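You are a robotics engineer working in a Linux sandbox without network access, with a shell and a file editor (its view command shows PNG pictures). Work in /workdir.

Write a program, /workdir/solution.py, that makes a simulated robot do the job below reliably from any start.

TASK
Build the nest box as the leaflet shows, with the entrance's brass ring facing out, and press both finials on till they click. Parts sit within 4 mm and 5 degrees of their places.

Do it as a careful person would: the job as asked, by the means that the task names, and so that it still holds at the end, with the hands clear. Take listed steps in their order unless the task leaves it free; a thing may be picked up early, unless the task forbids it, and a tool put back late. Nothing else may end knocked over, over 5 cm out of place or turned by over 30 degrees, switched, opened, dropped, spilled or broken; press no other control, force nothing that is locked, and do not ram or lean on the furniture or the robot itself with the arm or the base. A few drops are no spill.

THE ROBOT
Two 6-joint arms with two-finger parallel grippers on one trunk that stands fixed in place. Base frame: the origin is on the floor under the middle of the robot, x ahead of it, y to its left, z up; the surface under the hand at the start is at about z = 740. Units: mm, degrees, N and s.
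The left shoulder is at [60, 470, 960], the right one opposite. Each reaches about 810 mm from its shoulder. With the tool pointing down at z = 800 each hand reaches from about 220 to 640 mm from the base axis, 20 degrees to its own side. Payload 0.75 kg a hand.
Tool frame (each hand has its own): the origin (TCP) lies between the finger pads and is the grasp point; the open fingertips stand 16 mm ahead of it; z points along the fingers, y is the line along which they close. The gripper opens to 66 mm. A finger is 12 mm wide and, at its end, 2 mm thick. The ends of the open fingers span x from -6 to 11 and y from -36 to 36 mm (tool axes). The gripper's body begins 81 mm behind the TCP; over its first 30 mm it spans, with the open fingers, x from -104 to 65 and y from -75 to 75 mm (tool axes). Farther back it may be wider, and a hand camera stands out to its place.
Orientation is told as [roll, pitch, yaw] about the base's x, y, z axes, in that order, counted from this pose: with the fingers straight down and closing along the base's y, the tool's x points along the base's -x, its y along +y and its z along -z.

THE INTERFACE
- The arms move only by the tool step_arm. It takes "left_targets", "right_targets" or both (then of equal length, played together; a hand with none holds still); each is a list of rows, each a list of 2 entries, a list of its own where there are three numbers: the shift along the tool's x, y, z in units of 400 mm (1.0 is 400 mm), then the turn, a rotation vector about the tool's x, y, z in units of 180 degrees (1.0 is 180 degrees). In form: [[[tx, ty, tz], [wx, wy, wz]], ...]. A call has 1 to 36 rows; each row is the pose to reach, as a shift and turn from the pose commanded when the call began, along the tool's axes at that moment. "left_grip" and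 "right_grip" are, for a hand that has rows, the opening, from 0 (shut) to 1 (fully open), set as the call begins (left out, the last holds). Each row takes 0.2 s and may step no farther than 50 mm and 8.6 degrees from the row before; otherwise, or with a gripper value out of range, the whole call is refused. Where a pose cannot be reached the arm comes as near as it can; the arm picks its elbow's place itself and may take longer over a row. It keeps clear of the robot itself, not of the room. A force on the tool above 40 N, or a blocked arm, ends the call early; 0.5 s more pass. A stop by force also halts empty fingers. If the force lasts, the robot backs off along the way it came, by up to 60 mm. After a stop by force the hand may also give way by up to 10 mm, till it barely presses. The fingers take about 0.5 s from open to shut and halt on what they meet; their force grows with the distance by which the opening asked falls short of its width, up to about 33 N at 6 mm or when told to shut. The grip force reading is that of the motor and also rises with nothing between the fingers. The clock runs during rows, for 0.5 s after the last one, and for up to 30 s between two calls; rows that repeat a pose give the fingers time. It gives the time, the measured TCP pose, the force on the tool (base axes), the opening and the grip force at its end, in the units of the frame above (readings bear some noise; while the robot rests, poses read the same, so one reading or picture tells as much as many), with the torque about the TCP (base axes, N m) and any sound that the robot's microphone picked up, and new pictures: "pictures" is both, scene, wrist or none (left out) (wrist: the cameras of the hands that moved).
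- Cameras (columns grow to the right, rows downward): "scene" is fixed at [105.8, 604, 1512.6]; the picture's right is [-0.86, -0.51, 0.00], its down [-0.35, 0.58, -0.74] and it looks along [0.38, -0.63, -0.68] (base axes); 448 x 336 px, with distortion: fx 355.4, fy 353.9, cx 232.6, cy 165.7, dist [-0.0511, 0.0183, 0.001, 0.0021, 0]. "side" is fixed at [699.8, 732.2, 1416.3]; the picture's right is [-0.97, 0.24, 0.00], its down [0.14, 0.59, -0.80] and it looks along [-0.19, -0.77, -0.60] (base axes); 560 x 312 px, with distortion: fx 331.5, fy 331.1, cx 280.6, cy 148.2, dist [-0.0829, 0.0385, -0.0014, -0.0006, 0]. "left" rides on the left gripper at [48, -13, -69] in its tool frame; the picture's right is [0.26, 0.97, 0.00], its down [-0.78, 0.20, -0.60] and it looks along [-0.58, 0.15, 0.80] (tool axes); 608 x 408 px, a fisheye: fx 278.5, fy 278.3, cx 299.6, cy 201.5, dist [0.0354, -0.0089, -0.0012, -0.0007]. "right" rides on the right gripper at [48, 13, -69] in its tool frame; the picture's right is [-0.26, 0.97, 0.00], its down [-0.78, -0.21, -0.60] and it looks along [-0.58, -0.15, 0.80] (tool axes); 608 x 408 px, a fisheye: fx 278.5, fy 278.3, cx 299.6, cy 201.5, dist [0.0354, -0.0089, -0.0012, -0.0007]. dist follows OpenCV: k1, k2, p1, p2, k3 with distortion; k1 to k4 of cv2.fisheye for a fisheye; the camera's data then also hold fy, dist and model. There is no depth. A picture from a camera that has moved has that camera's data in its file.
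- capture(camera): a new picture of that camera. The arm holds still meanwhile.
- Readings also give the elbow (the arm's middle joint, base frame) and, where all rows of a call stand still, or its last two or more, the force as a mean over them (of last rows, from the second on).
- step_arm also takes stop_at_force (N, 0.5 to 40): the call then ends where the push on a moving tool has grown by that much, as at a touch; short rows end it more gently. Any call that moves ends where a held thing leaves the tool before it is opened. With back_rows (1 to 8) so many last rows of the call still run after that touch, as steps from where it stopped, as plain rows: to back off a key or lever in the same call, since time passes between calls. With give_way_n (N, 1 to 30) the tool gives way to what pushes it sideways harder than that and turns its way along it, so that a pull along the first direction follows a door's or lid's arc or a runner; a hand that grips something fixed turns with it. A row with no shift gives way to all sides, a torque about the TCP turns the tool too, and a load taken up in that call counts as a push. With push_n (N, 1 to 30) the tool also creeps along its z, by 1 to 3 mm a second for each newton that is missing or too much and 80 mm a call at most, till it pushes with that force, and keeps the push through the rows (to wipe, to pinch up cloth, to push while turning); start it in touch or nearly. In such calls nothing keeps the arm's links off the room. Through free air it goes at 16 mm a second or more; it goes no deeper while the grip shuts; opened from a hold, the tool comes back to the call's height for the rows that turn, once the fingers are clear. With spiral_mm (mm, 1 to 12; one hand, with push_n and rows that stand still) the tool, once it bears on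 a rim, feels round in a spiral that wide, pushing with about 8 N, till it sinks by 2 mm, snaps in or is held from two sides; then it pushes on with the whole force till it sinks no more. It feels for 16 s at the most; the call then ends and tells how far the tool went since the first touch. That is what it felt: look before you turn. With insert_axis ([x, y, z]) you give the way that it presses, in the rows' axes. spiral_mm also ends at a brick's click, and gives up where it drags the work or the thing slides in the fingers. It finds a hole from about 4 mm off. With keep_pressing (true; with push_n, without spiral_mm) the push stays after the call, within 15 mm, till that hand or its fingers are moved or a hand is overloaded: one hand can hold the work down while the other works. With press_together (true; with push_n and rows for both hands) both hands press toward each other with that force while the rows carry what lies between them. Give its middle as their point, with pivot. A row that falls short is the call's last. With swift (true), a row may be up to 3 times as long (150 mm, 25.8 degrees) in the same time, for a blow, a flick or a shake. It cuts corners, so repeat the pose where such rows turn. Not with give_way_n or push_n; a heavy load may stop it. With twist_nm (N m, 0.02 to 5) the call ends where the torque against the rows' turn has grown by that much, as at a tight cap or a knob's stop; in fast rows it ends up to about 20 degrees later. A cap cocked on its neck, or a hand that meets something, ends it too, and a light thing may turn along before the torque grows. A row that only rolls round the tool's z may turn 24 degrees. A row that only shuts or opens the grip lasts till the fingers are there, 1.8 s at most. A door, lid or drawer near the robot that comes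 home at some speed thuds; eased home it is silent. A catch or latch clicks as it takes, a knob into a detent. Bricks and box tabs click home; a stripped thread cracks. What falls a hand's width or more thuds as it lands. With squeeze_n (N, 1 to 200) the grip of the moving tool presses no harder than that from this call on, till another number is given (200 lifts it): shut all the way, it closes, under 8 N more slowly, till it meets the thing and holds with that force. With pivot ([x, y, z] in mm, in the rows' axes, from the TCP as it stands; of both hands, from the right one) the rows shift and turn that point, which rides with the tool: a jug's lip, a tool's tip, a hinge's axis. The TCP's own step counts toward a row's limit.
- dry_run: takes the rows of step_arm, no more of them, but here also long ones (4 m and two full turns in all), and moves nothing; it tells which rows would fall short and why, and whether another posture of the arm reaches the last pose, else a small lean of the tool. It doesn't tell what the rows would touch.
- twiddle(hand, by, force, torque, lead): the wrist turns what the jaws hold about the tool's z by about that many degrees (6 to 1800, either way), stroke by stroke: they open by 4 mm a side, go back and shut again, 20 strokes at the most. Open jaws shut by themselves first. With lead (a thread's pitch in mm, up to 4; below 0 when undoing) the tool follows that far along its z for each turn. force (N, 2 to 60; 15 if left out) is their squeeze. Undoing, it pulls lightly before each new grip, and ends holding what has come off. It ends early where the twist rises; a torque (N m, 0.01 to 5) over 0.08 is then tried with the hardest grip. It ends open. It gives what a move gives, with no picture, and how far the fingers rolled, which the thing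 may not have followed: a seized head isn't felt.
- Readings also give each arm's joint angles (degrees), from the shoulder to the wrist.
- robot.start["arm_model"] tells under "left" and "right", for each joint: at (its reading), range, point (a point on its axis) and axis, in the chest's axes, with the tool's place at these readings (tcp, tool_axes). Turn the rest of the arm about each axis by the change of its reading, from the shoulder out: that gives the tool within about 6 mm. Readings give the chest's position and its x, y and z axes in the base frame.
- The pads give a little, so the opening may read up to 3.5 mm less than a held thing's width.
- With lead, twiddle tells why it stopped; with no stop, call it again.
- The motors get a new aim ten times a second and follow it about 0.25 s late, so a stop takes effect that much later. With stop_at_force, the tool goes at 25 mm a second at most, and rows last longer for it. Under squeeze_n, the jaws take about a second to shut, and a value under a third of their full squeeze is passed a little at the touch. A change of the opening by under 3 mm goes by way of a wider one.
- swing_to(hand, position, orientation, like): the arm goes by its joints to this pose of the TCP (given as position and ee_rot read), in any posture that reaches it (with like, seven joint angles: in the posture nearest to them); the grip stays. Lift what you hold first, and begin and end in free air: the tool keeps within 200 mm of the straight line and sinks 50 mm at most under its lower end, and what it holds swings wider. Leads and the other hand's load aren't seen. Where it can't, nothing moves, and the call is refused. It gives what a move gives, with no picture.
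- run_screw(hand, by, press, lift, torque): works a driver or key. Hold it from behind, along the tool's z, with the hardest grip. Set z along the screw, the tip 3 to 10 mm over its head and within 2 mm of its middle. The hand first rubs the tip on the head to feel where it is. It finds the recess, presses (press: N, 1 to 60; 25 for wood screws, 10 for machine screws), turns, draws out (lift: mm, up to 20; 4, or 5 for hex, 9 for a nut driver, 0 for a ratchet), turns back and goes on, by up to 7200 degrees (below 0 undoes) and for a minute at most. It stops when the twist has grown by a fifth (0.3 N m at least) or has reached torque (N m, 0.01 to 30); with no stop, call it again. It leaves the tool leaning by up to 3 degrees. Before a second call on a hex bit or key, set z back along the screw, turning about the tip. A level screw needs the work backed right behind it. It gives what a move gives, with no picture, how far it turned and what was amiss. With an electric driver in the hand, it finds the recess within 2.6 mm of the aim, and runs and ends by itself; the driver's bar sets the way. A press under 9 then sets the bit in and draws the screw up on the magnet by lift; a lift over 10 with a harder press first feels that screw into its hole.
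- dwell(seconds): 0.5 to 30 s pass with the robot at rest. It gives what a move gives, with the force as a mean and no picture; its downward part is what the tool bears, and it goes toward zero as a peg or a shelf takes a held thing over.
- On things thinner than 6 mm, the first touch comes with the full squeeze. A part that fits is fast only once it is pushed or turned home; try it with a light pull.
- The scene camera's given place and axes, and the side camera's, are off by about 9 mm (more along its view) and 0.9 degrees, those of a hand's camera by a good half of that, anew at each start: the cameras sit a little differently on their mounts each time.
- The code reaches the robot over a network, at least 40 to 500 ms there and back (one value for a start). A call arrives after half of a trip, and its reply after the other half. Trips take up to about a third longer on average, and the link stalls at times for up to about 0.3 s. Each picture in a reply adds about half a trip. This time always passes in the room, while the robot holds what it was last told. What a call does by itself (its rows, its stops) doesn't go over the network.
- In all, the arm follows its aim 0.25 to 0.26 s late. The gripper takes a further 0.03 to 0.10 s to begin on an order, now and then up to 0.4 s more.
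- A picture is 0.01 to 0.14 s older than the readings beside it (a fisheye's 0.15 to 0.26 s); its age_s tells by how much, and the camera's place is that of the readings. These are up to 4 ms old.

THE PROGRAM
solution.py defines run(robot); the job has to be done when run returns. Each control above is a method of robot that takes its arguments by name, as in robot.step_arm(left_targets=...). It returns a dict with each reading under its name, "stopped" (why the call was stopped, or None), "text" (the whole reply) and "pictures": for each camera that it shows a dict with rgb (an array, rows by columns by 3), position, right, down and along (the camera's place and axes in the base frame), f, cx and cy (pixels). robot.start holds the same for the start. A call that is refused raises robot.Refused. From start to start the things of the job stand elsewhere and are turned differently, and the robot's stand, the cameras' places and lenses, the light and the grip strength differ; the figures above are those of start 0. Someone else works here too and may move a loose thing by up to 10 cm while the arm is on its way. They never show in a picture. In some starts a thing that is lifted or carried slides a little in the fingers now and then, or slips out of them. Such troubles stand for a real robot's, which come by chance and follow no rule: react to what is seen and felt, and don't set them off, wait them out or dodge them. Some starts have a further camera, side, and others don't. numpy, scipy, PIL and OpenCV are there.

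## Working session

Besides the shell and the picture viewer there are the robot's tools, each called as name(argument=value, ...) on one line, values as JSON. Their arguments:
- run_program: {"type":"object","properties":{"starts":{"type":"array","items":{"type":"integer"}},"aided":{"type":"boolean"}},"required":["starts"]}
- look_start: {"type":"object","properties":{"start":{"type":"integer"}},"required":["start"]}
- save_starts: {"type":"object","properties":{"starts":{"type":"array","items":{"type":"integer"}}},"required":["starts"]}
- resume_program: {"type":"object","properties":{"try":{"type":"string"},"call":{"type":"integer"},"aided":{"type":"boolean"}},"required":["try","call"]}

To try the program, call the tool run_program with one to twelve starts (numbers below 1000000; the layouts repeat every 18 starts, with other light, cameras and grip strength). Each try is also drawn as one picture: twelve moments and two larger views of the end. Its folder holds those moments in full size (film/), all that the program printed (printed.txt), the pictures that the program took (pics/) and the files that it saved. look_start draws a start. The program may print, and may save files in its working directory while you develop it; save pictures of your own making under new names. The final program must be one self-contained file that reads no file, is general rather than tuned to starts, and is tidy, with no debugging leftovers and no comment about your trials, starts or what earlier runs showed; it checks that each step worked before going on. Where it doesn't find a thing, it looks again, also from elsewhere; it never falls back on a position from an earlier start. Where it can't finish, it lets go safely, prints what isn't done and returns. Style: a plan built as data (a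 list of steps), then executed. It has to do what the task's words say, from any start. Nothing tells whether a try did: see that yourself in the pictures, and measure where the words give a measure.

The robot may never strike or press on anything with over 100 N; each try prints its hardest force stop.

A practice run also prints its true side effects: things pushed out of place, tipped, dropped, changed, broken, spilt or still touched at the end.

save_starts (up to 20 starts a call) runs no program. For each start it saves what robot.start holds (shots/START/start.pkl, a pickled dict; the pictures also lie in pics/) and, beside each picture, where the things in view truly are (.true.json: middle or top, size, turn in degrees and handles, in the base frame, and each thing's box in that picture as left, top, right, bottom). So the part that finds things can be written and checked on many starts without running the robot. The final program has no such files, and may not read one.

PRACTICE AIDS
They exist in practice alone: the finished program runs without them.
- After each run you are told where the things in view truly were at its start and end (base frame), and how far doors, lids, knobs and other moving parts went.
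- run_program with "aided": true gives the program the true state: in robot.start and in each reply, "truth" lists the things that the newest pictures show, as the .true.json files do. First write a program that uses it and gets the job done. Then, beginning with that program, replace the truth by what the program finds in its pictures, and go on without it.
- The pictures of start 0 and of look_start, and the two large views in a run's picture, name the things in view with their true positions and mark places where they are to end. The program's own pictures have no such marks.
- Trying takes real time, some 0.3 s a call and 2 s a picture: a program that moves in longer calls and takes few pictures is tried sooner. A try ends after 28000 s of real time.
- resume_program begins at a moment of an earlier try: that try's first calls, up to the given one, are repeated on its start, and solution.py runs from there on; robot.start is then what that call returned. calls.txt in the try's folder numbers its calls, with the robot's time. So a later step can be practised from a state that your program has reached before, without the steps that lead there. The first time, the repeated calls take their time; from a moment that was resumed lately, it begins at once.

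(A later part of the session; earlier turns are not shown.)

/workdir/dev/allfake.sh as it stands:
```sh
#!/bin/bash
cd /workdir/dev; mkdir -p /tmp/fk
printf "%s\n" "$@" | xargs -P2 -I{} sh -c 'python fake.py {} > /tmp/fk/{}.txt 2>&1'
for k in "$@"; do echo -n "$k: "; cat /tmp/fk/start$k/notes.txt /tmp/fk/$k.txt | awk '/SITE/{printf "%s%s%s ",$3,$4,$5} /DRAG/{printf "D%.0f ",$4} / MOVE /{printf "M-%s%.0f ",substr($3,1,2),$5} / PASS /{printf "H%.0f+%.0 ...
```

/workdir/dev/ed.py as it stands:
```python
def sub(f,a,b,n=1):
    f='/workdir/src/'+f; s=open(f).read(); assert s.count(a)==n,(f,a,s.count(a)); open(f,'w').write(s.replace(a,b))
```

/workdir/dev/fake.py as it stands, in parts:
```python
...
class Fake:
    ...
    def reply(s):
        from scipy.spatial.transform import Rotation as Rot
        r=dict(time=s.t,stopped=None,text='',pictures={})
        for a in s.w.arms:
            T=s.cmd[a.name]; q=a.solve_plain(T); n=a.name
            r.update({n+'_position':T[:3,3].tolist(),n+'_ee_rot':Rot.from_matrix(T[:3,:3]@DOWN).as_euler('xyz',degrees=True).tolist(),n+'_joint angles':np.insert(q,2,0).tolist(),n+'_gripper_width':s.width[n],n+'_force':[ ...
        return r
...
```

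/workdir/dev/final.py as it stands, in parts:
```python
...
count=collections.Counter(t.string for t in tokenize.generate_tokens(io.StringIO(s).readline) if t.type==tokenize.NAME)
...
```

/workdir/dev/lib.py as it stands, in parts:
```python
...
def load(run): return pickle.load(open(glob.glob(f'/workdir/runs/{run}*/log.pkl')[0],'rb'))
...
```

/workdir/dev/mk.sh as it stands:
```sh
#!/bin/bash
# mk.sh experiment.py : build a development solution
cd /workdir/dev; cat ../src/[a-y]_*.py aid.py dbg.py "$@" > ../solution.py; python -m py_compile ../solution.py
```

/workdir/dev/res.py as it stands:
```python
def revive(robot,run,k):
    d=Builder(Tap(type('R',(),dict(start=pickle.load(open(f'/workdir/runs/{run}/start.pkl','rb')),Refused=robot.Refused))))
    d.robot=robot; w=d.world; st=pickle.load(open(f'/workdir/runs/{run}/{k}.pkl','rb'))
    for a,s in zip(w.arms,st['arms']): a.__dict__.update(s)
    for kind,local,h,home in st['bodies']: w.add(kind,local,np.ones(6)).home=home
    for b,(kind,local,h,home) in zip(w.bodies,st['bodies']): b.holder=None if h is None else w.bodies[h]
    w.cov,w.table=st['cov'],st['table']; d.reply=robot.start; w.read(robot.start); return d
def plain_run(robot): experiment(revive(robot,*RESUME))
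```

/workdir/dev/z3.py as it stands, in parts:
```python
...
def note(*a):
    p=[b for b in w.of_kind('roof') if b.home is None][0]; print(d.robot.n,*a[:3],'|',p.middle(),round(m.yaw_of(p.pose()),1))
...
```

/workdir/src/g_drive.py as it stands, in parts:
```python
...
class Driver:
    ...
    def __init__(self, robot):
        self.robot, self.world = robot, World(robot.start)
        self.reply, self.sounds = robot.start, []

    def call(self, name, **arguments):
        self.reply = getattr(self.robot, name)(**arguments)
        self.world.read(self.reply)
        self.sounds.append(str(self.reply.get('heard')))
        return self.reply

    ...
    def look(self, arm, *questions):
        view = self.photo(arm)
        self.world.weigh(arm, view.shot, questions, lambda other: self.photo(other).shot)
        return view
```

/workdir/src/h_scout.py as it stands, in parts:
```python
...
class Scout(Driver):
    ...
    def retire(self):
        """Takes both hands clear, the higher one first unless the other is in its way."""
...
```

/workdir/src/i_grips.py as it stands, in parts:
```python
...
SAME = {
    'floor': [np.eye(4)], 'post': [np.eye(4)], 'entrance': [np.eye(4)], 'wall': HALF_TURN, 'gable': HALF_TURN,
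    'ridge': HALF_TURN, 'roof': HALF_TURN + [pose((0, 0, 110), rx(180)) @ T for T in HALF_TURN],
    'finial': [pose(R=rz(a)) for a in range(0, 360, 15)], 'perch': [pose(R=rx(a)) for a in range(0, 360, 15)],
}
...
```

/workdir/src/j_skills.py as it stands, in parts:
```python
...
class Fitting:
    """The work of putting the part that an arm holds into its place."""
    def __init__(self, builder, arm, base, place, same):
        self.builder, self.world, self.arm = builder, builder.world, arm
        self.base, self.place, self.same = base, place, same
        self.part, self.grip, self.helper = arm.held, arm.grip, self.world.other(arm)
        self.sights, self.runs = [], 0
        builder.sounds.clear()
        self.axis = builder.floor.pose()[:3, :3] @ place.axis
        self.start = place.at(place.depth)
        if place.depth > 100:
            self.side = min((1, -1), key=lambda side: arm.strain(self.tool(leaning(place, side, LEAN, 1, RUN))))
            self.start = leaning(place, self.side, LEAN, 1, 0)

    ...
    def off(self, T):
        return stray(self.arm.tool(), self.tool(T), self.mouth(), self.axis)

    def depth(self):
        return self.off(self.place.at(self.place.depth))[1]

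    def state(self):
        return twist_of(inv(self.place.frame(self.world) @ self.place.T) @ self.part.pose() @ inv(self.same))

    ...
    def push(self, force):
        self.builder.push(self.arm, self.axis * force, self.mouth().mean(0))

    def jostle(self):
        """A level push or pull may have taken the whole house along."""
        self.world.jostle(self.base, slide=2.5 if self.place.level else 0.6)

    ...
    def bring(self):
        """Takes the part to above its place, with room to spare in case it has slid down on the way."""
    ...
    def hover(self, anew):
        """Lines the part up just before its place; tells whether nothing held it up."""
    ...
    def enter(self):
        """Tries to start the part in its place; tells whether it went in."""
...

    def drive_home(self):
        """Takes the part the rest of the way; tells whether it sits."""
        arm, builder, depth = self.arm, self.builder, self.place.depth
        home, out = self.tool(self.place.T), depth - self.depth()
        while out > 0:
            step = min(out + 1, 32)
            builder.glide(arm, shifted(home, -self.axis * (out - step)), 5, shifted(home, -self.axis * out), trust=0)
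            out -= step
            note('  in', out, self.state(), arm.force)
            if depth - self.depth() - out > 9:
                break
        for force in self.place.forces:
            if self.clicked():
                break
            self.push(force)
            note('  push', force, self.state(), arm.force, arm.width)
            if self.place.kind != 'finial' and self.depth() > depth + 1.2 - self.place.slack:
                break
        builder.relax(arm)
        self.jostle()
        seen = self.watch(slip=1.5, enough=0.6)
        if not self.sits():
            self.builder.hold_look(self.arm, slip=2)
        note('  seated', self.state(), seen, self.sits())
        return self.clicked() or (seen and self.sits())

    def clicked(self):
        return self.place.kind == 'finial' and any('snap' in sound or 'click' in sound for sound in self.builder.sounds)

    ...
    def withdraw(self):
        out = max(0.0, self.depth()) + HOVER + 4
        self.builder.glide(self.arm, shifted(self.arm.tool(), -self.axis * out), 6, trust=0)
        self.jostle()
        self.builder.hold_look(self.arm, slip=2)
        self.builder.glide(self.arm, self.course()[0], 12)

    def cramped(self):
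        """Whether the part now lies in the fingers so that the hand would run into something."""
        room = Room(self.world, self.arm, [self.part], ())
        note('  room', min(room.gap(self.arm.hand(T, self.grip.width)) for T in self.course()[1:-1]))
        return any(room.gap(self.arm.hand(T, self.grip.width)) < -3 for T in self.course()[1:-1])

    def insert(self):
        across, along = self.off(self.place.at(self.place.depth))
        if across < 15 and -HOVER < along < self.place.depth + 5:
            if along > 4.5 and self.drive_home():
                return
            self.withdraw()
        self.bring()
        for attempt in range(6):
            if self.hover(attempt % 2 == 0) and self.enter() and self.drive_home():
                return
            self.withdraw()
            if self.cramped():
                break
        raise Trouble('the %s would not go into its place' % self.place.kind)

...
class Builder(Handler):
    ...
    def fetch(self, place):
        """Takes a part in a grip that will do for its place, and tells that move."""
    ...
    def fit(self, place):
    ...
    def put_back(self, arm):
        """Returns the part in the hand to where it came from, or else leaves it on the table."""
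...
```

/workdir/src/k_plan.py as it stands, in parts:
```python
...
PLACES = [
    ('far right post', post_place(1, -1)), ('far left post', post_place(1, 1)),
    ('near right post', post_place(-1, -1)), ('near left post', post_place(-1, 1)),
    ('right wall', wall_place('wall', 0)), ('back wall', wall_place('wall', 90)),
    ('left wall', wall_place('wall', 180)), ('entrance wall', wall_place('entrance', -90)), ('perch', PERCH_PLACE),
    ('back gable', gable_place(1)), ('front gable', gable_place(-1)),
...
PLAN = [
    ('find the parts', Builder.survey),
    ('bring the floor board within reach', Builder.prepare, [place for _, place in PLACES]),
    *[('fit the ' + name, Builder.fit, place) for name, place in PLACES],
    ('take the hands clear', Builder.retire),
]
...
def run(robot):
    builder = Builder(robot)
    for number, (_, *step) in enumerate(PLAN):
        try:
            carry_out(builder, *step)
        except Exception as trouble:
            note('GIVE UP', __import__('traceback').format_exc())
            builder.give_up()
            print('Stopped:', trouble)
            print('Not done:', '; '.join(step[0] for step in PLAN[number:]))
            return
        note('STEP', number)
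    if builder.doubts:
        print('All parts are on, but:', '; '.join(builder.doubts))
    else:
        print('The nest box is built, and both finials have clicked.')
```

```bash
cd /workdir; cut -c1-150 runs/027_start120/notes.txt | head -56; cd dev; cat > e12.py <<'E'
RESUME=('026_start120','k13')
def experiment(d):
    place=PLAN[14][2]; move=d.fetch(place)
    f=Fitting(d,move.arm,d.floor,place,SAME[place.kind][move.way]); f.bring(); d.put_back(move.arm); d.retire(); note('did put back')
E
./mk.sh res.py e12.py
```

```text
0 PASS right 1.31 2.55 [ 370.   55. 1060.] [ 0.  0. 86.] [ 0.  0. 14.]
2   sighted 0.97 224 [ 0.  0. -0. -0.  0. -0.]
4   at grip 1.15 0.91
5   width 10.1 26.6
7   held 0.99 [-0.5 -0.  -1.5 -0.3 -0.  -0.2] 10.1
11   held 0.93 [-1.1 -0.  -1.7 -0.1  0.3 -0.1] 10.1
14   sighted 0.97 259 [ 0.1 -0.7 -2.3  0.   0.4 -0.5]
14 TROUBLE-SKEW
16   at grip 1.12 0.16
17   width 9.4 26.4
23   held 0.96 [ 15.8   0.    1.9   0.2 -10.3  -0.2] 9.4
26   watched 0.92 0.75 [ 2.7 39.9  4.4  1.3  0.2 -2. ] [ 0.7  0.1 -0.7]
27   hover (8.39, -24.13)
29    poor post:0/29 post:37/85
29   held 0.98 [ 17.3   0.    2.5   0.2 -11.4   0. ] 9.3
30   room -3.26
30 TROUBLE the roof would not go into its place
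30   room -3.26
33    poor roof:34/101
33   held 0.86 [ 16.3   0.2   3.5  -0.  -12.    0.1] 9.2
36    poor post:49/60 wall:19/63
36   sighted 0.96 259 [-2.3  1.9 -1.4  0.4  0.7 -1.9]
38   at grip 1.99 -1.53
39   at grip 0.54 0.53
40   width 9.8 25.9
45    poor wall:9/27 finial:33/28
45   held 0.94 [-0.4  0.  -2.6  0.3 -0.3  0.1] 9.8
48    poor roof:22/55
48   sighted 0.96 145 [ 0.   0.4  2.  -0.7 -0.3 -0.1]
50   at grip 0.66 2.06
51   at grip 1.4 1.16
52   width 9.4 26.3
58    poor roof:0/67
58   held 0.99 [ 0.7  0.  -0.8  0.3  0.1  0.4] 9.4
61    poor gable:11/48
61   watched 0.95 0.8 [-1.9 23.4  2.2 -0.1  0.7  0.2] [-0.   1.   0.1]
62   hover (1.03, -4.26)
63   felt [ 0.7  7.7 -0.4  0.1  0.2  0.1]
63   tap [ 0.7  7.7 -0.4  0.1  0.2  0.1] IN
64   in -1.0 [ 0.5  3.   1.3  0.4  0.4 -0.1] [ 7.7 -9.3 -3. ]
65   push 4 [ 0.9  1.9  2.8  0.4  0.3 -0.4] [ 10.5 -13.    7.9] 9.3
67   watched 0.96 0.97 [ 1.4  2.8  2.8  0.2  0.4 -0.6] 
67   seated [ 1.4  2.8  2.8  0.2  0.4 -0.6] True True
70 DONE 0.94 254 0.26 -0.24 [-0.1  0.3 -0.2  0.2  0.1 -0.1]
70 did fit the right roof board
70 PASS right 2.81 3.58 [ 370.    0. 1049.] [-20.    0.   10.5] [20.  0. 13.]
73   sighted 0.9 349 [-0. -0.  0. -0.  0. -0.]
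75   at grip 1.29 1.35
76   width 44.8 26.0
78   held 0.91 [-1.4 -0.1 -1.6  0.1  0.2  0.2] 44.8
81   held 0.92 [-1.4 -0.1 -1.7  0.2  0.4  0.3] 44.8
83   sighted 0.84 348 [ 0.3  0.8  0.  -0.1 -0.1  0.1]
85   at grip 0.81 0.41
86   width 44.6 26.4
91   held 0.71 [ 0.   0.3 -0.8  0.1 -0.5 -0.3] 44.6
95   watched 0.96 0.98 [ 0.  -1.7 35.8  0.4  0.3  0.1] [-0.1  1.  -0.1]
```

resume_program(try="026_start120", call=427, aided=true)

```text
start 120: the program ran to its end; ended at 1070 s after 62 calls; force stops 0; side effects: none; picture: runs/028_start120/film.png
truly, at the start (base frame, mm): mortised floor board middle [464.0, 25.0, 749.0], turned -91.0 degrees; grooved post middle [377.0, 215.0, 828.0], turned -90.0 degrees; grooved post middle [443.0, 215.0, 828.0], turned 90.0 degrees; grooved post middle [508.0, 215.0, 828.0], turned 0.0 degrees; grooved post middle [572.0, 215.0, 828.0], turned -90.0 degrees; entrance wall middle [460.0, 305.0, 817.0], turned 0.0 degrees; plain wall middle [460.0, 355.0, 817.0], turned 0.0 degrees; plain wall middle [460.0, 405.0, 817.0], turned 0.0 degrees; plain wall middle [460.0, 455.0, 817.0], turned 0.0 degrees; walnut perch middle [349.0, 159.0, 746.0], turned -88.0 degrees; pine gable middle [474.0, -156.0, 791.0], turned -87.0 degrees; pine gable middle [593.0, -117.0, 791.0], turned -90.0 degrees; teal roof board middle [490.0, -285.0, 803.0], turned -3.0 degrees; teal roof board middle [490.0, -335.0, 803.0], turned -3.0 degrees; white ridge bar middle [390.0, -165.0, 751.0], turned -90.0 degrees; red finial middle [281.0, -227.0, 756.0], turned -46.0 degrees
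truly, at the end (base frame, mm): mortised floor board middle [360.0, 52.0, 749.0], turned -95.0 degrees; grooved post middle [411.0, -9.0, 826.0], turned 85.0 degrees; grooved post middle [421.0, 103.0, 826.0], turned 175.0 degrees; grooved post middle [300.0, 1.0, 826.0], turned -5.0 degrees; grooved post middle [309.0, 112.0, 826.0], turned -95.0 degrees; entrance wall middle [305.0, 57.0, 827.0], turned -95.0 degrees; plain wall middle [366.0, 108.0, 827.0], turned 175.0 degrees; plain wall middle [416.0, 47.0, 827.0], turned 85.0 degrees; plain wall middle [355.0, -4.0, 827.0], turned 175.0 degrees; walnut perch middle [291.0, 58.0, 817.0], turned -94.0 degrees; pine gable middle [416.0, 46.0, 950.0], turned -95.0 degrees; pine gable middle [305.0, 56.0, 950.0], turned -95.0 degrees; teal roof board middle [366.0, 109.0, 933.0], turned 85.0 degrees; teal roof board middle [493.0, -335.0, 803.0], turned 91.0 degrees; white ridge bar middle [390.0, -165.0, 751.0], turned -90.0 degrees; red finial middle [281.0, -227.0, 756.0], turned -46.0 degrees
real 238 cpu 7
```

```bash
cd /workdir/dev; python - <<'E'
from ed import sub
f='j_skills.py'
sub(f,'''            if self.hover(attempt % 2 == 0) and self.enter() and self.drive_home():
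                return
            self.withdraw()
            if self.cramped():
''','''            free = self.hover(attempt % 2 == 0)
            if free and self.enter() and self.drive_home():
                return
            self.withdraw()
            if not free or self.cramped():
''')
E
cd ..; awk '$1>=520' runs/026_start95/notes.txt | cut -c1-170; grep -h "heard" runs/0[12]*/notes.txt | awk '{$1="";print}' | sort | uniq -c; grep -l pop runs/0*/notes.txt; python - <<'E'
import pickle,numpy as np
L=pickle.load(open('runs/026_start95/log.pkl','rb'))
for n in range(560,574):
    r=L[n][2]
    print(n,L[n][0],r.get('right_position'),r.get('right_ee_rot'),r.get('right_force'),r.get('right_gripper_width'),r.get('heard'),[(t['centre'],t.get('tilt')) for t in r.get('truth',[]) if 'finial' in t['name']])
E
```

```text
522 DONE 0.87 341 0.4 0.08 [-0.1  0.1 -0.1 -0.1  0.  -0.2]
522 STEP 15
522 KEPT k15 time 1046.5
522 FIT finial 1.8 right [ 279.8 -151.1  756.5] z [-0.7  0.2 -0.7] [ 3.4 -0.9 20.8]
524   sighted 0.77 151 [-0.   0.   0.  -0.   0.  -0.1]
526   at grip 1.17 2.06
527   at grip 1.42 -0.45
528   width 20.9 33.3
530   held 0.7 [ 0.5  0.2 -2.6 -0.1 -1.5 -0.3] 20.9
534   held 0.74 [-0.1 -0.  -1.4 -0.2 -1.4 -1.2] 20.9
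538   watched 0.7 0.92 [ 0.1  0.4 12.3 -0.6  0.5  0.3] [ 0.  -1.  -0.1]
539   hover (1.51, -6.6)
540   felt [-0.1 -0.2  2.   0.  -0.1  0.2]
540   tap [-0.1 -0.2  2.   0.  -0.1  0.2] IN
541   in -1.0 [ 0.   0.2  1.4  0.2 -0.2  0.1] [2.5 2.2 7.4]
542   ! None {'heard': 'snap'}
542   push 6 [-0.7  0.   0.3  0.  -0.1  0.2] [ 5.1  7.6 13.5] 20.9
544   watched 0.83 0.92 [-0.5 -1.3  1.1 -3.7 -0.3  0.3] 
544   seated [-0.5 -1.3  1.1 -3.7 -0.3  0.3] True True
547 DONE 0.88 152 0.26 -0.63 [ 0.3  0.4  0.6  1.2 -1.1  0.9]
547 STEP 16
547 KEPT k16 time 1101.8
547 FIT finial 3.9 right [551.3  -9.  756.5] z [ 0.3  0.7 -0.7] [-1.8 -3.1 20.8]
549   sighted 0.85 151 [ 0.1 -0.  -0.   0.   0.   0.7]
551   at grip 3.08 0.89
552   at grip 1.91 1.54
553   at grip 0.42 -0.24
554   width 20.4 33.6
556   held 0.71 [-0.2  0.  -0.   0.1 -1.1 -0.1] 20.4
560   held 0.72 [-0.2 -0.  -0.1  0.4 -1.8 -0.1] 20.4
564   watched 0.9 0.94 [-2.4 -0.4 14.9 -4.7  1.  -0.1] [-0.1 -1.  -0.2]
565   hover (0.81, -4.37)
566   felt [ 0.1  1.2  3.3  0.1 -0.1 -0. ]
566   tap [ 0.1  1.2  3.3  0.1 -0.1 -0. ] IN
567   ! None {'heard': 'snap'}
567   in -1.0 [-0.1  0.8  1.4  0.1 -0.1  0.1] [3.4 4.2 8.3]
568   ! None {'heard': 'pop'}
569   watched 0.87 0.92 [ 0.4  0.4  1.1  0.1 -0.7  0.3] 
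569   seated [ 0.4  0.4  1.1  0.1 -0.7  0.3] True True
572 DONE 0.85 149 0.15 -0.43 [ 0.3  0.4  0.4  1.6 -0.7 -0.5]
572 STEP 17
572 KEPT k17 time 1156.0
574 STEP 18
574 KEPT k18 time 1165.8
574 KEPT last time 1165.8
      1  ! None {'heard': 'pop'}
    107  ! None {'heard': 'snap'}
      6  ! None {'heard': 'thud'}
runs/026_start95/notes.txt
560 capture None None None None None [([428.0, 44.0, 1008.0], 0)]
561 step_arm [310.7, 58.5, 1029.6] [-1.7, -43.8, 70.5] [2.7, 4.2, 8.1] 20.4 None [([428.0, 44.0, 1008.0], 0)]
562 step_arm [310.2, 58.7, 1026.9] [-1.6, -43.5, 70.5] [0.0, -2.8, 3.4] 20.4 None [([428.0, 44.0, 1008.0], 0)]
563 capture None None None None None [([428.0, 44.0, 1008.0], 0)]
564 capture None None None None None [([428.0, 44.0, 1008.0], 0)]
565 step_arm [310.5, 57.4, 1026.1] [-1.3, -48.0, 70.8] [3.2, 4.8, 6.8] 20.4 None [([428.0, 44.0, 1008.0], 0)]
566 step_arm [311.2, 58.7, 1014.9] [-1.3, -48.4, 70.8] [2.2, 4.1, 6.9] 20.4 None [([428.0, 44.0, 1008.0], 0)]
567 step_arm [310.9, 58.3, 1013.0] [-1.3, -48.4, 70.9] [3.4, 4.2, 8.3] 20.4 snap [([428.0, 44.0, 1008.0], 0)]
568 step_arm [311.2, 57.9, 1012.7] [-1.2, -48.4, 70.9] [0.5, 2.9, -0.1] 20.4 pop [([428.0, 43.0, 1008.0], 0)]
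569 capture None None None None None [([428.0, 43.0, 1008.0], 0)]
570 step_arm [311.2, 57.9, 1012.8] [-1.2, -48.4, 70.9] [2.5, 5.6, -0.4] 29.5 None [([428.0, 44.0, 1008.0], 0)]
571 step_arm [304.6, 32.2, 1057.7] [-1.5, -48.6, 71.1] [8.4, 15.4, 0.5] 29.5 None [([428.0, 44.0, 1008.0], 0)]
572 capture None None None None None [([428.0, 44.0, 1008.0], 0)]
573 step_arm [298.7, -332.2, 1094.9] [-1.1, -16.5, 24.2] [9.8, 6.4, 6.1] 29.5 None [([428.0, 44.0, 1008.0], 0)]
```

```bash
cd /workdir; grep -h -A1 "snap" runs/0[12]*/notes.txt | grep -v -e snap -e '^--' | awk '{print $2,($2=="push")?$3:""}' | sort | uniq -c; cd dev; cat > hyb.py <<'E'
class Hybrid:
    """logged replies up to a call, the live robot after it"""
    def __init__(s,live,run,n,upto): s.live=live; s.old=pickle.load(open(f'/workdir/runs/{run}/log.pkl','rb')); s.n=n; s.upto=upto; s.Refused=live.Refused; s.log=live.log; s.start=[x for _,_,x in s.old[:n+1] if 'left_position' in x][-1]
    def __getattr__(s,name):
        def f(**kw):
            s.n+=1
            if s.n>s.upto: return getattr(s.live,name)(**kw)
            assert s.old[s.n][0]==name,(s.n,name); return s.old[s.n][2]
        return f
def plain_run(robot): experiment(revive(Hybrid(robot,RESUME[0],*SPAN),*RESUME))
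E
cat > e13.py <<'E'
RESUME=('026_start95','k16'); SPAN=(547,568)
class Here(BaseException): pass
def experiment(d):
    relax=d.relax
    def r(arm): relax(arm); raise Here
    d.relax=r
    try: d.fit(PLACES[-1][1])
    except Here: pass
    d.relax=relax; f=d.fitting; d.sounds.clear()
    for F in (6,10,15,21):
        f.push(F); note('TEST push',F,f.state(),d.sounds[-1])
        if 'snap' in d.sounds[-1]: break
    d.relax(f.arm)
    for F in (-2,-4,-6):
        f.push(F); d.look(f.helper); note('TEST pull',F,f.state(),d.sounds[-1],[(t['name'],t['centre']) for t in d.robot.log[-1][2]['truth'] if t['centre'][2]>940])
        if 'pop' in d.sounds[-1]: break
    for F in (6,10,15):
        f.push(F); note('TEST push',F,f.state(),d.sounds[-1])
        if 'snap' in d.sounds[-1]: break
E
./mk.sh res.py hyb.py e13.py
```

```text
     19 felt 
     43 in 
     44 push 6
      1 push 8
```

resume_program(try="026_start95", call=568, aided=true)

```text
start 95: the program ran to its end; ended at 1167 s after 11 calls; force stops 0; side effects: nb ridge is still touched; nb finial2 is still touched; picture: runs/029_start95/film.png
truly, at the start (base frame, mm): mortised floor board middle [517.0, 137.0, 749.0], turned -7.0 degrees; grooved post middle [377.0, 265.0, 828.0], turned -90.0 degrees; grooved post middle [443.0, 265.0, 828.0], turned 90.0 degrees; grooved post middle [508.0, 265.0, 828.0], turned 0.0 degrees; grooved post middle [572.0, 265.0, 828.0], turned -90.0 degrees; entrance wall middle [460.0, 355.0, 817.0], turned 0.0 degrees; plain wall middle [460.0, 405.0, 817.0], turned 0.0 degrees; plain wall middle [460.0, 455.0, 817.0], turned 0.0 degrees; plain wall middle [460.0, 505.0, 817.0], turned 0.0 degrees; walnut perch middle [342.0, 142.0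, 746.0], turned -121.0 degrees; pine gable middle [483.0, -72.0, 791.0], turned -68.0 degrees; pine gable middle [590.0, -114.0, 791.0], turned -92.0 degrees; teal roof board middle [490.0, -235.0, 803.0], turned -3.0 degrees; teal roof board middle [490.0, -285.0, 803.0], turned -3.0 degrees; white ridge bar middle [401.0, -89.0, 751.0], turned -94.0 degrees; red finial middle [287.0, -64.0, 756.0], turned -150.0 degrees
truly, at the end (base frame, mm): mortised floor board middle [373.0, 49.0, 749.0], turned -6.0 degrees; grooved post middle [423.0, -12.0, 826.0], turned 84.0 degrees; grooved post middle [311.0, -2.0, 826.0], turned -5.0 degrees; grooved post middle [433.0, 99.0, 826.0], turned 174.0 degrees; grooved post middle [322.0, 110.0, 826.0], turned -96.0 degrees; entrance wall middle [317.0, 55.0, 828.0], turned -95.0 degrees; plain wall middle [378.0, 105.0, 828.0], turned -6.0 degrees; plain wall middle [428.0, 44.0, 828.0], turned 84.0 degrees; plain wall middle [367.0, -7.0, 828.0], turned 175.0 degrees; walnut perch middle [303.0, 56.0, 817.0], turned -94.0 degrees; pine gable middle [428.0, 44.0, 950.0], turned -95.0 degrees; pine gable middle [316.0, 54.0, 950.0], turned 85.0 degrees; teal roof board middle [377.0, 106.0, 933.0], turned 85.0 degrees; teal roof board middle [367.0, -9.0, 933.0], turned 85.0 degrees; white ridge bar middle [371.0, 49.0, 980.0], turned -5.0 degrees; red finial middle [427.0, 44.0, 1008.0], turned 100.0 degrees
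real 69 cpu 5
```

```bash
cd /workdir; tail -22 runs/029_start95/notes.txt | cut -c1-260
```

```text
0   at grip 3.07 0.88
0   at grip 1.91 1.53
0   at grip 0.42 -0.25
0   width 20.4 33.6
0   held 0.72 [-0.1 -0.  -0.1  0.1 -1.2 -0.1] 20.4
0   held 0.73 [-0.2 -0.  -0.1  0.4 -1.8 -0.1] 20.4
0   watched 0.9 0.94 [-2.2  1.1 14.4 -1.8  0.6  0.2] [-0.1 -1.  -0.2]
0   hover (1.37, -4.01)
0   felt [ 0.3  2.7  2.9  3.1 -0.5  0.3]
0   tap [ 0.3  2.7  2.9  3.1 -0.5  0.3] IN
0   in -1.0 [ 0.1  2.3  1.   3.1 -0.5  0.4] [3.4 4.2 8.3]
1   ! None {'heard': 'snap'}
1 TEST push 6 [ 0.4  1.2  0.1  3.  -0.2  0.5] snap
4 TEST pull -2 [ 0.5  1.   0.3  3.  -0.2  0.7] None [('pine gable', [428.0, 44.0, 950.0]), ('pine gable', [317.0, 56.0, 950.0]), ('white ridge bar', [372.0, 50.0, 980.0]), ('red finial', [428.0, 44.0, 1008.0])]
6    poor roof:15/124 ridge:30/316 finial:38/69
6 TEST pull -4 [1.  2.6 3.1 3.7 0.1 0.6] None [('pine gable', [428.0, 45.0, 951.0]), ('pine gable', [317.0, 58.0, 953.0]), ('white ridge bar', [373.0, 51.0, 982.0]), ('red finial', [428.0, 44.0, 1009.0])]
8    poor roof:13/124 ridge:8/322 finial:22/71
8 TEST pull -6 [2.2 3.8 8.9 4.4 0.1 0.2] None [('pine gable', [429.0, 47.0, 956.0]), ('pine gable', [318.0, 60.0, 959.0]), ('teal roof board', [380.0, 111.0, 943.0]), ('white ridge bar', [374.0, 52.0, 988.0]), ('red finial', [430.0, 45.0, 1015.0])]
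9 TEST push 6 [ 2.1  1.5 -0.1  2.9  0.6  0.8] None
10 TEST push 10 [ 1.1  0.5 -0.2  2.5  0.6  1.2] None
11 TEST push 15 [-0.1 -1.4 -3.4  1.5  0.7  1.7] None
11 KEPT last time 1167.4
```

```bash
cd /workdir/dev; python - <<'E'
from ed import sub
f='j_skills.py'
sub('g_drive.py',"self.reply, self.sounds = robot.start, []","self.reply, self.latched = robot.start, 0")
sub('g_drive.py','''    def call(self, name, **arguments):
''','''    def call(self, name, **arguments):
        """Takes in the readings, and counts the finials that are fast: each snaps on, and pops if it comes loose."""
''')
sub('g_drive.py',"        self.sounds.append(str(self.reply.get('heard')))\n","""        heard = str(self.reply.get('heard'))
        self.latched += heard.count('snap') + heard.count('click') - heard.count('pop')
""")
sub(f,'''        self.sights, self.runs = [], 0
        builder.sounds.clear()
''','''        self.sights, self.runs, self.latched = [], 0, builder.latched
''')
sub(f,'''    def drive_home(self):''','''    def press(self):
        """Presses with growing force till the part is home; a finial has to click and then bear being eased off."""
        place = self.place
        for force in place.forces:
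            self.push(force)
            note('  push', force, self.state(), self.arm.force, self.arm.width)
            if self.clicked():
                self.builder.relax(self.arm)
                if self.clicked():
                    return
            elif place.kind != 'finial' and self.depth() > place.depth + 1.2 - place.slack:
                break
        self.builder.relax(self.arm)

    def drive_home(self):''')
sub(f,'''        for force in self.place.forces:
            if self.clicked():
                break
            self.push(force)
            note('  push', force, self.state(), arm.force, arm.width)
            if self.place.kind != 'finial' and self.depth() > depth + 1.2 - self.place.slack:
                break
        builder.relax(arm)
        self.jostle()
''','''        self.press()
        self.jostle()
''')
sub(f,"any('snap' in sound or 'click' in sound for sound in self.builder.sounds)","self.builder.latched > self.latched")
sub('k_plan.py','''    if builder.doubts:
''','''    if builder.latched < 2:
        builder.doubts.append('not both finials are fast')
    if builder.doubts:
''')
E
grep -n sounds ../src/*; ./mk.sh; ./allfake.sh 12 4; cat final.py; cat meas.py; cd ..; for r in 026_start130:310 026_start95:326 026_start99:240; do d=${r%:*}; n=${r#*:}; awk -v n=$n '$1>=n-10 && $1<=n' runs/$d/notes.txt | grep -E "push|seated|DONE|in " | cut -c1-140; done; grep -h -B8 -A12 "seated.*False" runs/026_start{107,124}/notes.txt | cut -c1-120
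```

```text
12: [365.45.] M-pe1 M-fi0 D0 pL1 pL0 pL0 pL1 wL4 wL2 wL0 eL0 pL0 M-ga0 gR1 M-ga5 gR1 rR0 H1+3 H3+4 fL1 <347 TROUBLE a finial was not heard to click> fR1 <382 TROUBLE a finial was not heard to click> t 1096 cpu 26 pics 136
4: [425.70.] M-pe0 D0 pL2 pL0 pL1 pL2 wL5 wL8 wL0 eL0 pL1 M-ga1 gR4 M-ga5 gR1 rR3 H1+3 H6+4 fR7 <333 TROUBLE a finial was not heard to click> fR2 <367 TROUBLE a finial was not heard to click> t 1061 cpu 21 pics 132
"""builds the tidy solution.py from src"""
import ast,glob,re,sys
s='\n\n\n'.join(open(f).read().strip('\n') for f in sorted(glob.glob('/workdir/src/[a-y]_*.py')))+'\n'
lines=s.split('\n'); drop=set()
for n in ast.walk(ast.parse(s)):
    if isinstance(n,ast.Expr) and isinstance(n.value,ast.Call) and getattr(n.value.func,'id','')=='note':
        drop|=set(range(n.lineno-1,n.end_lineno))
    if isinstance(n,ast.FunctionDef) and n.name=='state' and 'twist_of' in ast.unparse(n):
        drop|=set(range(n.lineno-1,n.end_lineno+1))
s='\n'.join(l for i,l in enumerate(lines) if i not in drop)
s=re.sub(r'price, (part|floor), arm, grip, _ = move',r'_, \1, arm, grip, _ = move',s)
s=re.sub(r'\n{4,}','\n\n\n',s)
s=re.sub(r'(# -{20,} .*\n)\n*(def |class )',r'\1\n\2',s)
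tree=ast.parse(s); assert 'note(' not in s
for i,l in enumerate(s.split('\n'),1):
    if len(l)>120 or l!=l.rstrip(): print('long',i,len(l),l.strip()[:70])
# names that are defined and never used
import collections,tokenize,io
count=collections.Counter(t.string for t in tokenize.generate_tokens(io.StringIO(s).readline) if t.type==tokenize.NAME)
print('used once:',[n for n in {x.name for x in ast.walk(tree) if isinstance(x,(ast.FunctionDef,ast.ClassDef))}|{x.id for x in ast.walk(tree) if isinstance(x,ast.Name) and isinstance(x.ctx,ast.Store)}|{x.attr for x in ast.walk(tree) if isinstance(x,ast.Attribute) and isinstance(x.ctx,ast.Store)} if count[n]<2])
for f in ast.walk(tree):
    if isinstance(f,ast.FunctionDef):
        st={x.id for x in ast.walk(f) if isinstance(x,ast.Name) and isinstance(x.ctx,ast.Store)}|{a.arg for a in f.args.args}
        ld={x.id for x in ast.walk(f) if isinstance(x,ast.Name) and isinstance(x.ctx,ast.Load)}
        if st-ld-{'_','self'}: print('unused in',f.name,st-ld-{'_','self'})
import builtins
known={x.name for x in ast.walk(tree) if isinstance(x,(ast.FunctionDef,ast.ClassDef,ast.ExceptHandler,ast.alias))}|{x.asname for x in ast.walk(tree) if isinstance(x,ast.alias)}|{x.id for x in ast.walk(tree) if isinstance(x,ast.Name) and isinstance(x.ctx,ast.Store)}|{x.arg for x in ast.walk(tree) if isinstance(x,ast.arg)}|set(dir(builtins))
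print('undefined:',{x.id for x in ast.walk(tree) if isinstance(x,ast.Name)}-known)
open(sys.argv[1] if len(sys.argv)>1 else '/workdir/solution.py','w').write(s); print(s.count('\n'),'lines')
# end poses as reported (x y z yaw): floor, 4 posts, entrance, 3 walls, perch, 2 gables, 2 roofs, ridge, finial
import numpy as np,sys
def rz(a): c,s=np.cos(np.radians(a)),np.sin(np.radians(a)); return np.array([[c,-s],[s,c]])
def wrap(a,p): return (a+p/2)%p-p/2
for line in sys.stdin:
    k,rest=line.split(':'); R=np.array([[float(v) for v in e.split()] for e in rest.split(';')]); f=R[0]; y0=wrap(f[3],90)
    L=np.c_[(R[:,:2]-f[:2])@rz(y0),R[:,2],R[:,3]-y0]; d=[];a=[]
    def add(r,p,yaw,per): d.append(np.linalg.norm(r[:3]-p)); a.append(abs(wrap(r[3]-yaw,per)) if per else 0)
    for r in L[1:5]: s=np.sign(r[:2]); add(r,[*56*s,826],np.degrees(np.arctan2(s[1],s[0]))+135,360)
    add(L[5],[-56,0,827.5],-90,360)
    for r in L[6:9]: s=np.round(r[:2]/56); add(r,[*56*s,827.5],90*abs(s[0]),180)
    add(L[9],[-69,0,818],-90,360)
    for r in L[10:12]: add(r,[56*np.sign(r[0]),0,949.5],90,180)
    for r in L[12:14]: add(r,[0,57.4*np.sign(r[1]),933.6],90,180)
    add(L[14],[0,0,980],0,180); add(L[15],[56*np.sign(L[15,0]),0,1007.5],0,0)
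    print(k,'worst mm %.1f (#%d) worst deg %.0f (#%d)'%(max(d),np.argmax(d)+1,max(a),np.argmax(a)+1),'listed finial:','front' if L[15,0]<0 else 'back')
304   in -1.0 [ 0.6  0.7 -0.   0.1  0.1 -0. ] [ -8.1 -21.2   4.1]
305   push 2.5 [2.9 0.9 1.4 0.1 0.  0.2] [ -9.3 -15.7  -1.2] 11.8
307   seated [-0.4  1.   1.9  0.1  0.2  0.2] True True
310 DONE 0.95 65 0.91 -2.64 [-2.6 -0.1  0.9 -0.1 -1.5 -0.7]
316   in 96.13 [ 0.9 -1.2 96.6 -0.2 -0.6 -0.1] [ 1.1 -2.   5.8]
317   in 64.13 [ 1.1 -0.5 64.8 -0.2 -0.6  0.2] [ 0.8 -1.3  6.8]
318   in 32.13 [ 0.9 -0.7 32.3 -0.3 -0.5  0.1] [ 1.  -1.6  5.6]
319   in 0.13 [ 2.2 -0.6  0.9 -0.5 -0.6  0.1] [-0.4 -1.5  6. ]
320   in -1.0 [ 1.8 -0.7 -0.2 -0.5 -0.6  0.1] [ 1.3 -1.4  6.1]
321   push 4 [ 3.1 -2.2 -1.  -0.6 -0.8  0.2] [-2.5  2.4  7.9] 5.5
323   seated [ 2.7 -0.4 -0.  -0.4 -1.2  0. ] True True
326 DONE 0.89 287 1.35 -2.13 [ 0.6 -0.3  1.5 -0.1 -0.8 -0.4]
231   in 94.04 [ 2.5 -2.2 94.8  0.1 -0.1  0.3] [ 5.6 -2.7  7.2]
232   in 62.04 [ 0.9 -1.8 62.4  0.1 -0.1  0.4] [ 4.2 -2.4  6.8]
233   in 30.04 [ 1.4 -1.2 31.   0.1 -0.2  0.4] [ 3.9 -2.7  5.3]
234   in -1.0 [-0.2 -1.4  0.2 -0.1  0.1  0.2] [ 3.8 -1.2  6.3]
235   push 4 [-0.6 -1.2  0.1  0.1  0.1  0. ] [-14.1  12.1   8.2] 6.9
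237   seated [ 0.1  1.  -0.   0.6 -0.   0.3] True True
240 DONE 0.95 134 1.21 -2.39 [ 0.4 -0.1  1.9 -0.1 -0.7 -0.1]
396   hover (1.2, -3.7)
397   felt [-0.1  7.4  0.9  0.1 -0.  -0.1]
397   tap [-0.1  7.4  0.9  0.1 -0.  -0.1] IN
398   in -1.0 [ 1.2  3.1  2.1  0.5  0.  -0.4] [ 17.7 -16.6  -0.6]
399   push 4 [ 1.3  1.2  3.5  0.4 -0.1 -0.9] [ 12.9 -14.5   6.2] 9.5
401    poor ridge:41/41
401   watched 0.9 0.87 [ 0.3  2.7  1.2  0.5  0.7 -1. ] 
402   held 1.0 [-1.6 -0.1 -2.1  0.  -0.6  0. ] 9.5
402   seated [-1.6  3.5  0.6  0.5  1.  -1.7] True False
404   held 1.0 [-1.4 -0.2 -2.2  0.  -0.2 -0.2] 9.5
407   watched 0.87 0.9 [ 0.8 20.8 -1.8 -0.2 -0.1  0.3] 
408   hover (1.21, -4.26)
409   felt [-0.7  7.2  0.  -0.   0.   0.1]
409   tap [-0.7  7.2  0.  -0.   0.   0.1] IN
410   in -1.0 [-0.5  3.7  1.2  0.4  0.2 -0.4] [ 18.  -16.5   0.3]
411   push 4 [-0.4  1.8  2.9  0.5  0.4 -0.7] [ 4.3 -6.8  4.1] 9.5
412   push 7 [-1.7  0.3  3.2  0.3  0.4 -1. ] [  6.  -11.4  14.4] 9.4
414    poor ridge:45/40
414   watched 0.89 0.86 [-0.9  2.6  1.7  0.6  0.9 -1.1] 
414   seated [-0.9  2.6  1.7  0.6  0.9 -1.1] True True
417 DONE 0.91 171 0.24 -0.35 [ 0.2  0.2  0.1  0.2 -0.1 -0.3]
--
395   felt [ 0.7 10.8  3.1  0.7 -0.1  0.2]
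395   tap [ 0.7 10.8  3.1  0.7 -0.1  0.2] IN
396   in -1.0 [ 0.7 10.7  3.9  1.   0.3 -0.1] [ 16.5 -19.2   1.9]
397   push 4 [ 1.5 10.2  4.6  1.1  0.2 -0.2] [  9.5 -14.8   5.4] 9.3
398   push 7 [ 3.4  9.2  4.8  1.2 -0.3 -0.2] [  9.4 -17.3  12.9] 9.4
400   watched 0.86 0.82 [ 1.  16.3 -4.9  3.5  0.6 -0.4] 
401    poor post:38/47
401   held 0.99 [ 5.1  0.3 -0.2  1.3 -0.4  0.2] 9.3
401   seated [ 2.3 18.2 -5.7  3.7 -0.1 -0.2] True False
403    poor post:47/49
403   held 0.99 [ 5.2  0.2 -0.4  0.8 -0.3  0.1] 9.3
406   watched 0.9 0.95 [-3.3 21.1 -0.1  0.1  0.7  0.6] 
407   hover (0.69, -3.63)
408   felt [ 0.4  7.1 -0.3  0.   0.1  0.2]
408   tap [ 0.4  7.1 -0.3  0.   0.1  0.2] IN
409   in -1.0 [ 0.   2.1  0.1  0.1  0.1 -0.2] [ 18.1 -18.1  -1.5]
410   push 4 [ 0.9 -0.2  2.1 -0.1 -0.2 -0.8] [ 0.7 -4.8  3.1] 9.2
412   watched 0.92 0.93 [ 1.3  1.6  0.5  0.3 -0.  -0.2] 
412   seated [ 1.3  1.6  0.5  0.3 -0.  -0.2] True True
415 DONE 0.98 238 1.0 -0.23 [ 0.8  0.3 -0.6  0.2 -0.1 -0.1]
415 STEP 14
```

```bash
cd /workdir; cp -r src bak/src25; python dev/final.py
```

```text
used once: ['__len__']
unused in firm {'arm'}
unused in anyhow {'grip', 'arm'}
unused in frame {'world'}
undefined: set()
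2662 lines
```

```bash
cd /workdir; cp solution.py bak/final25.py
```

```text
(no output)
```

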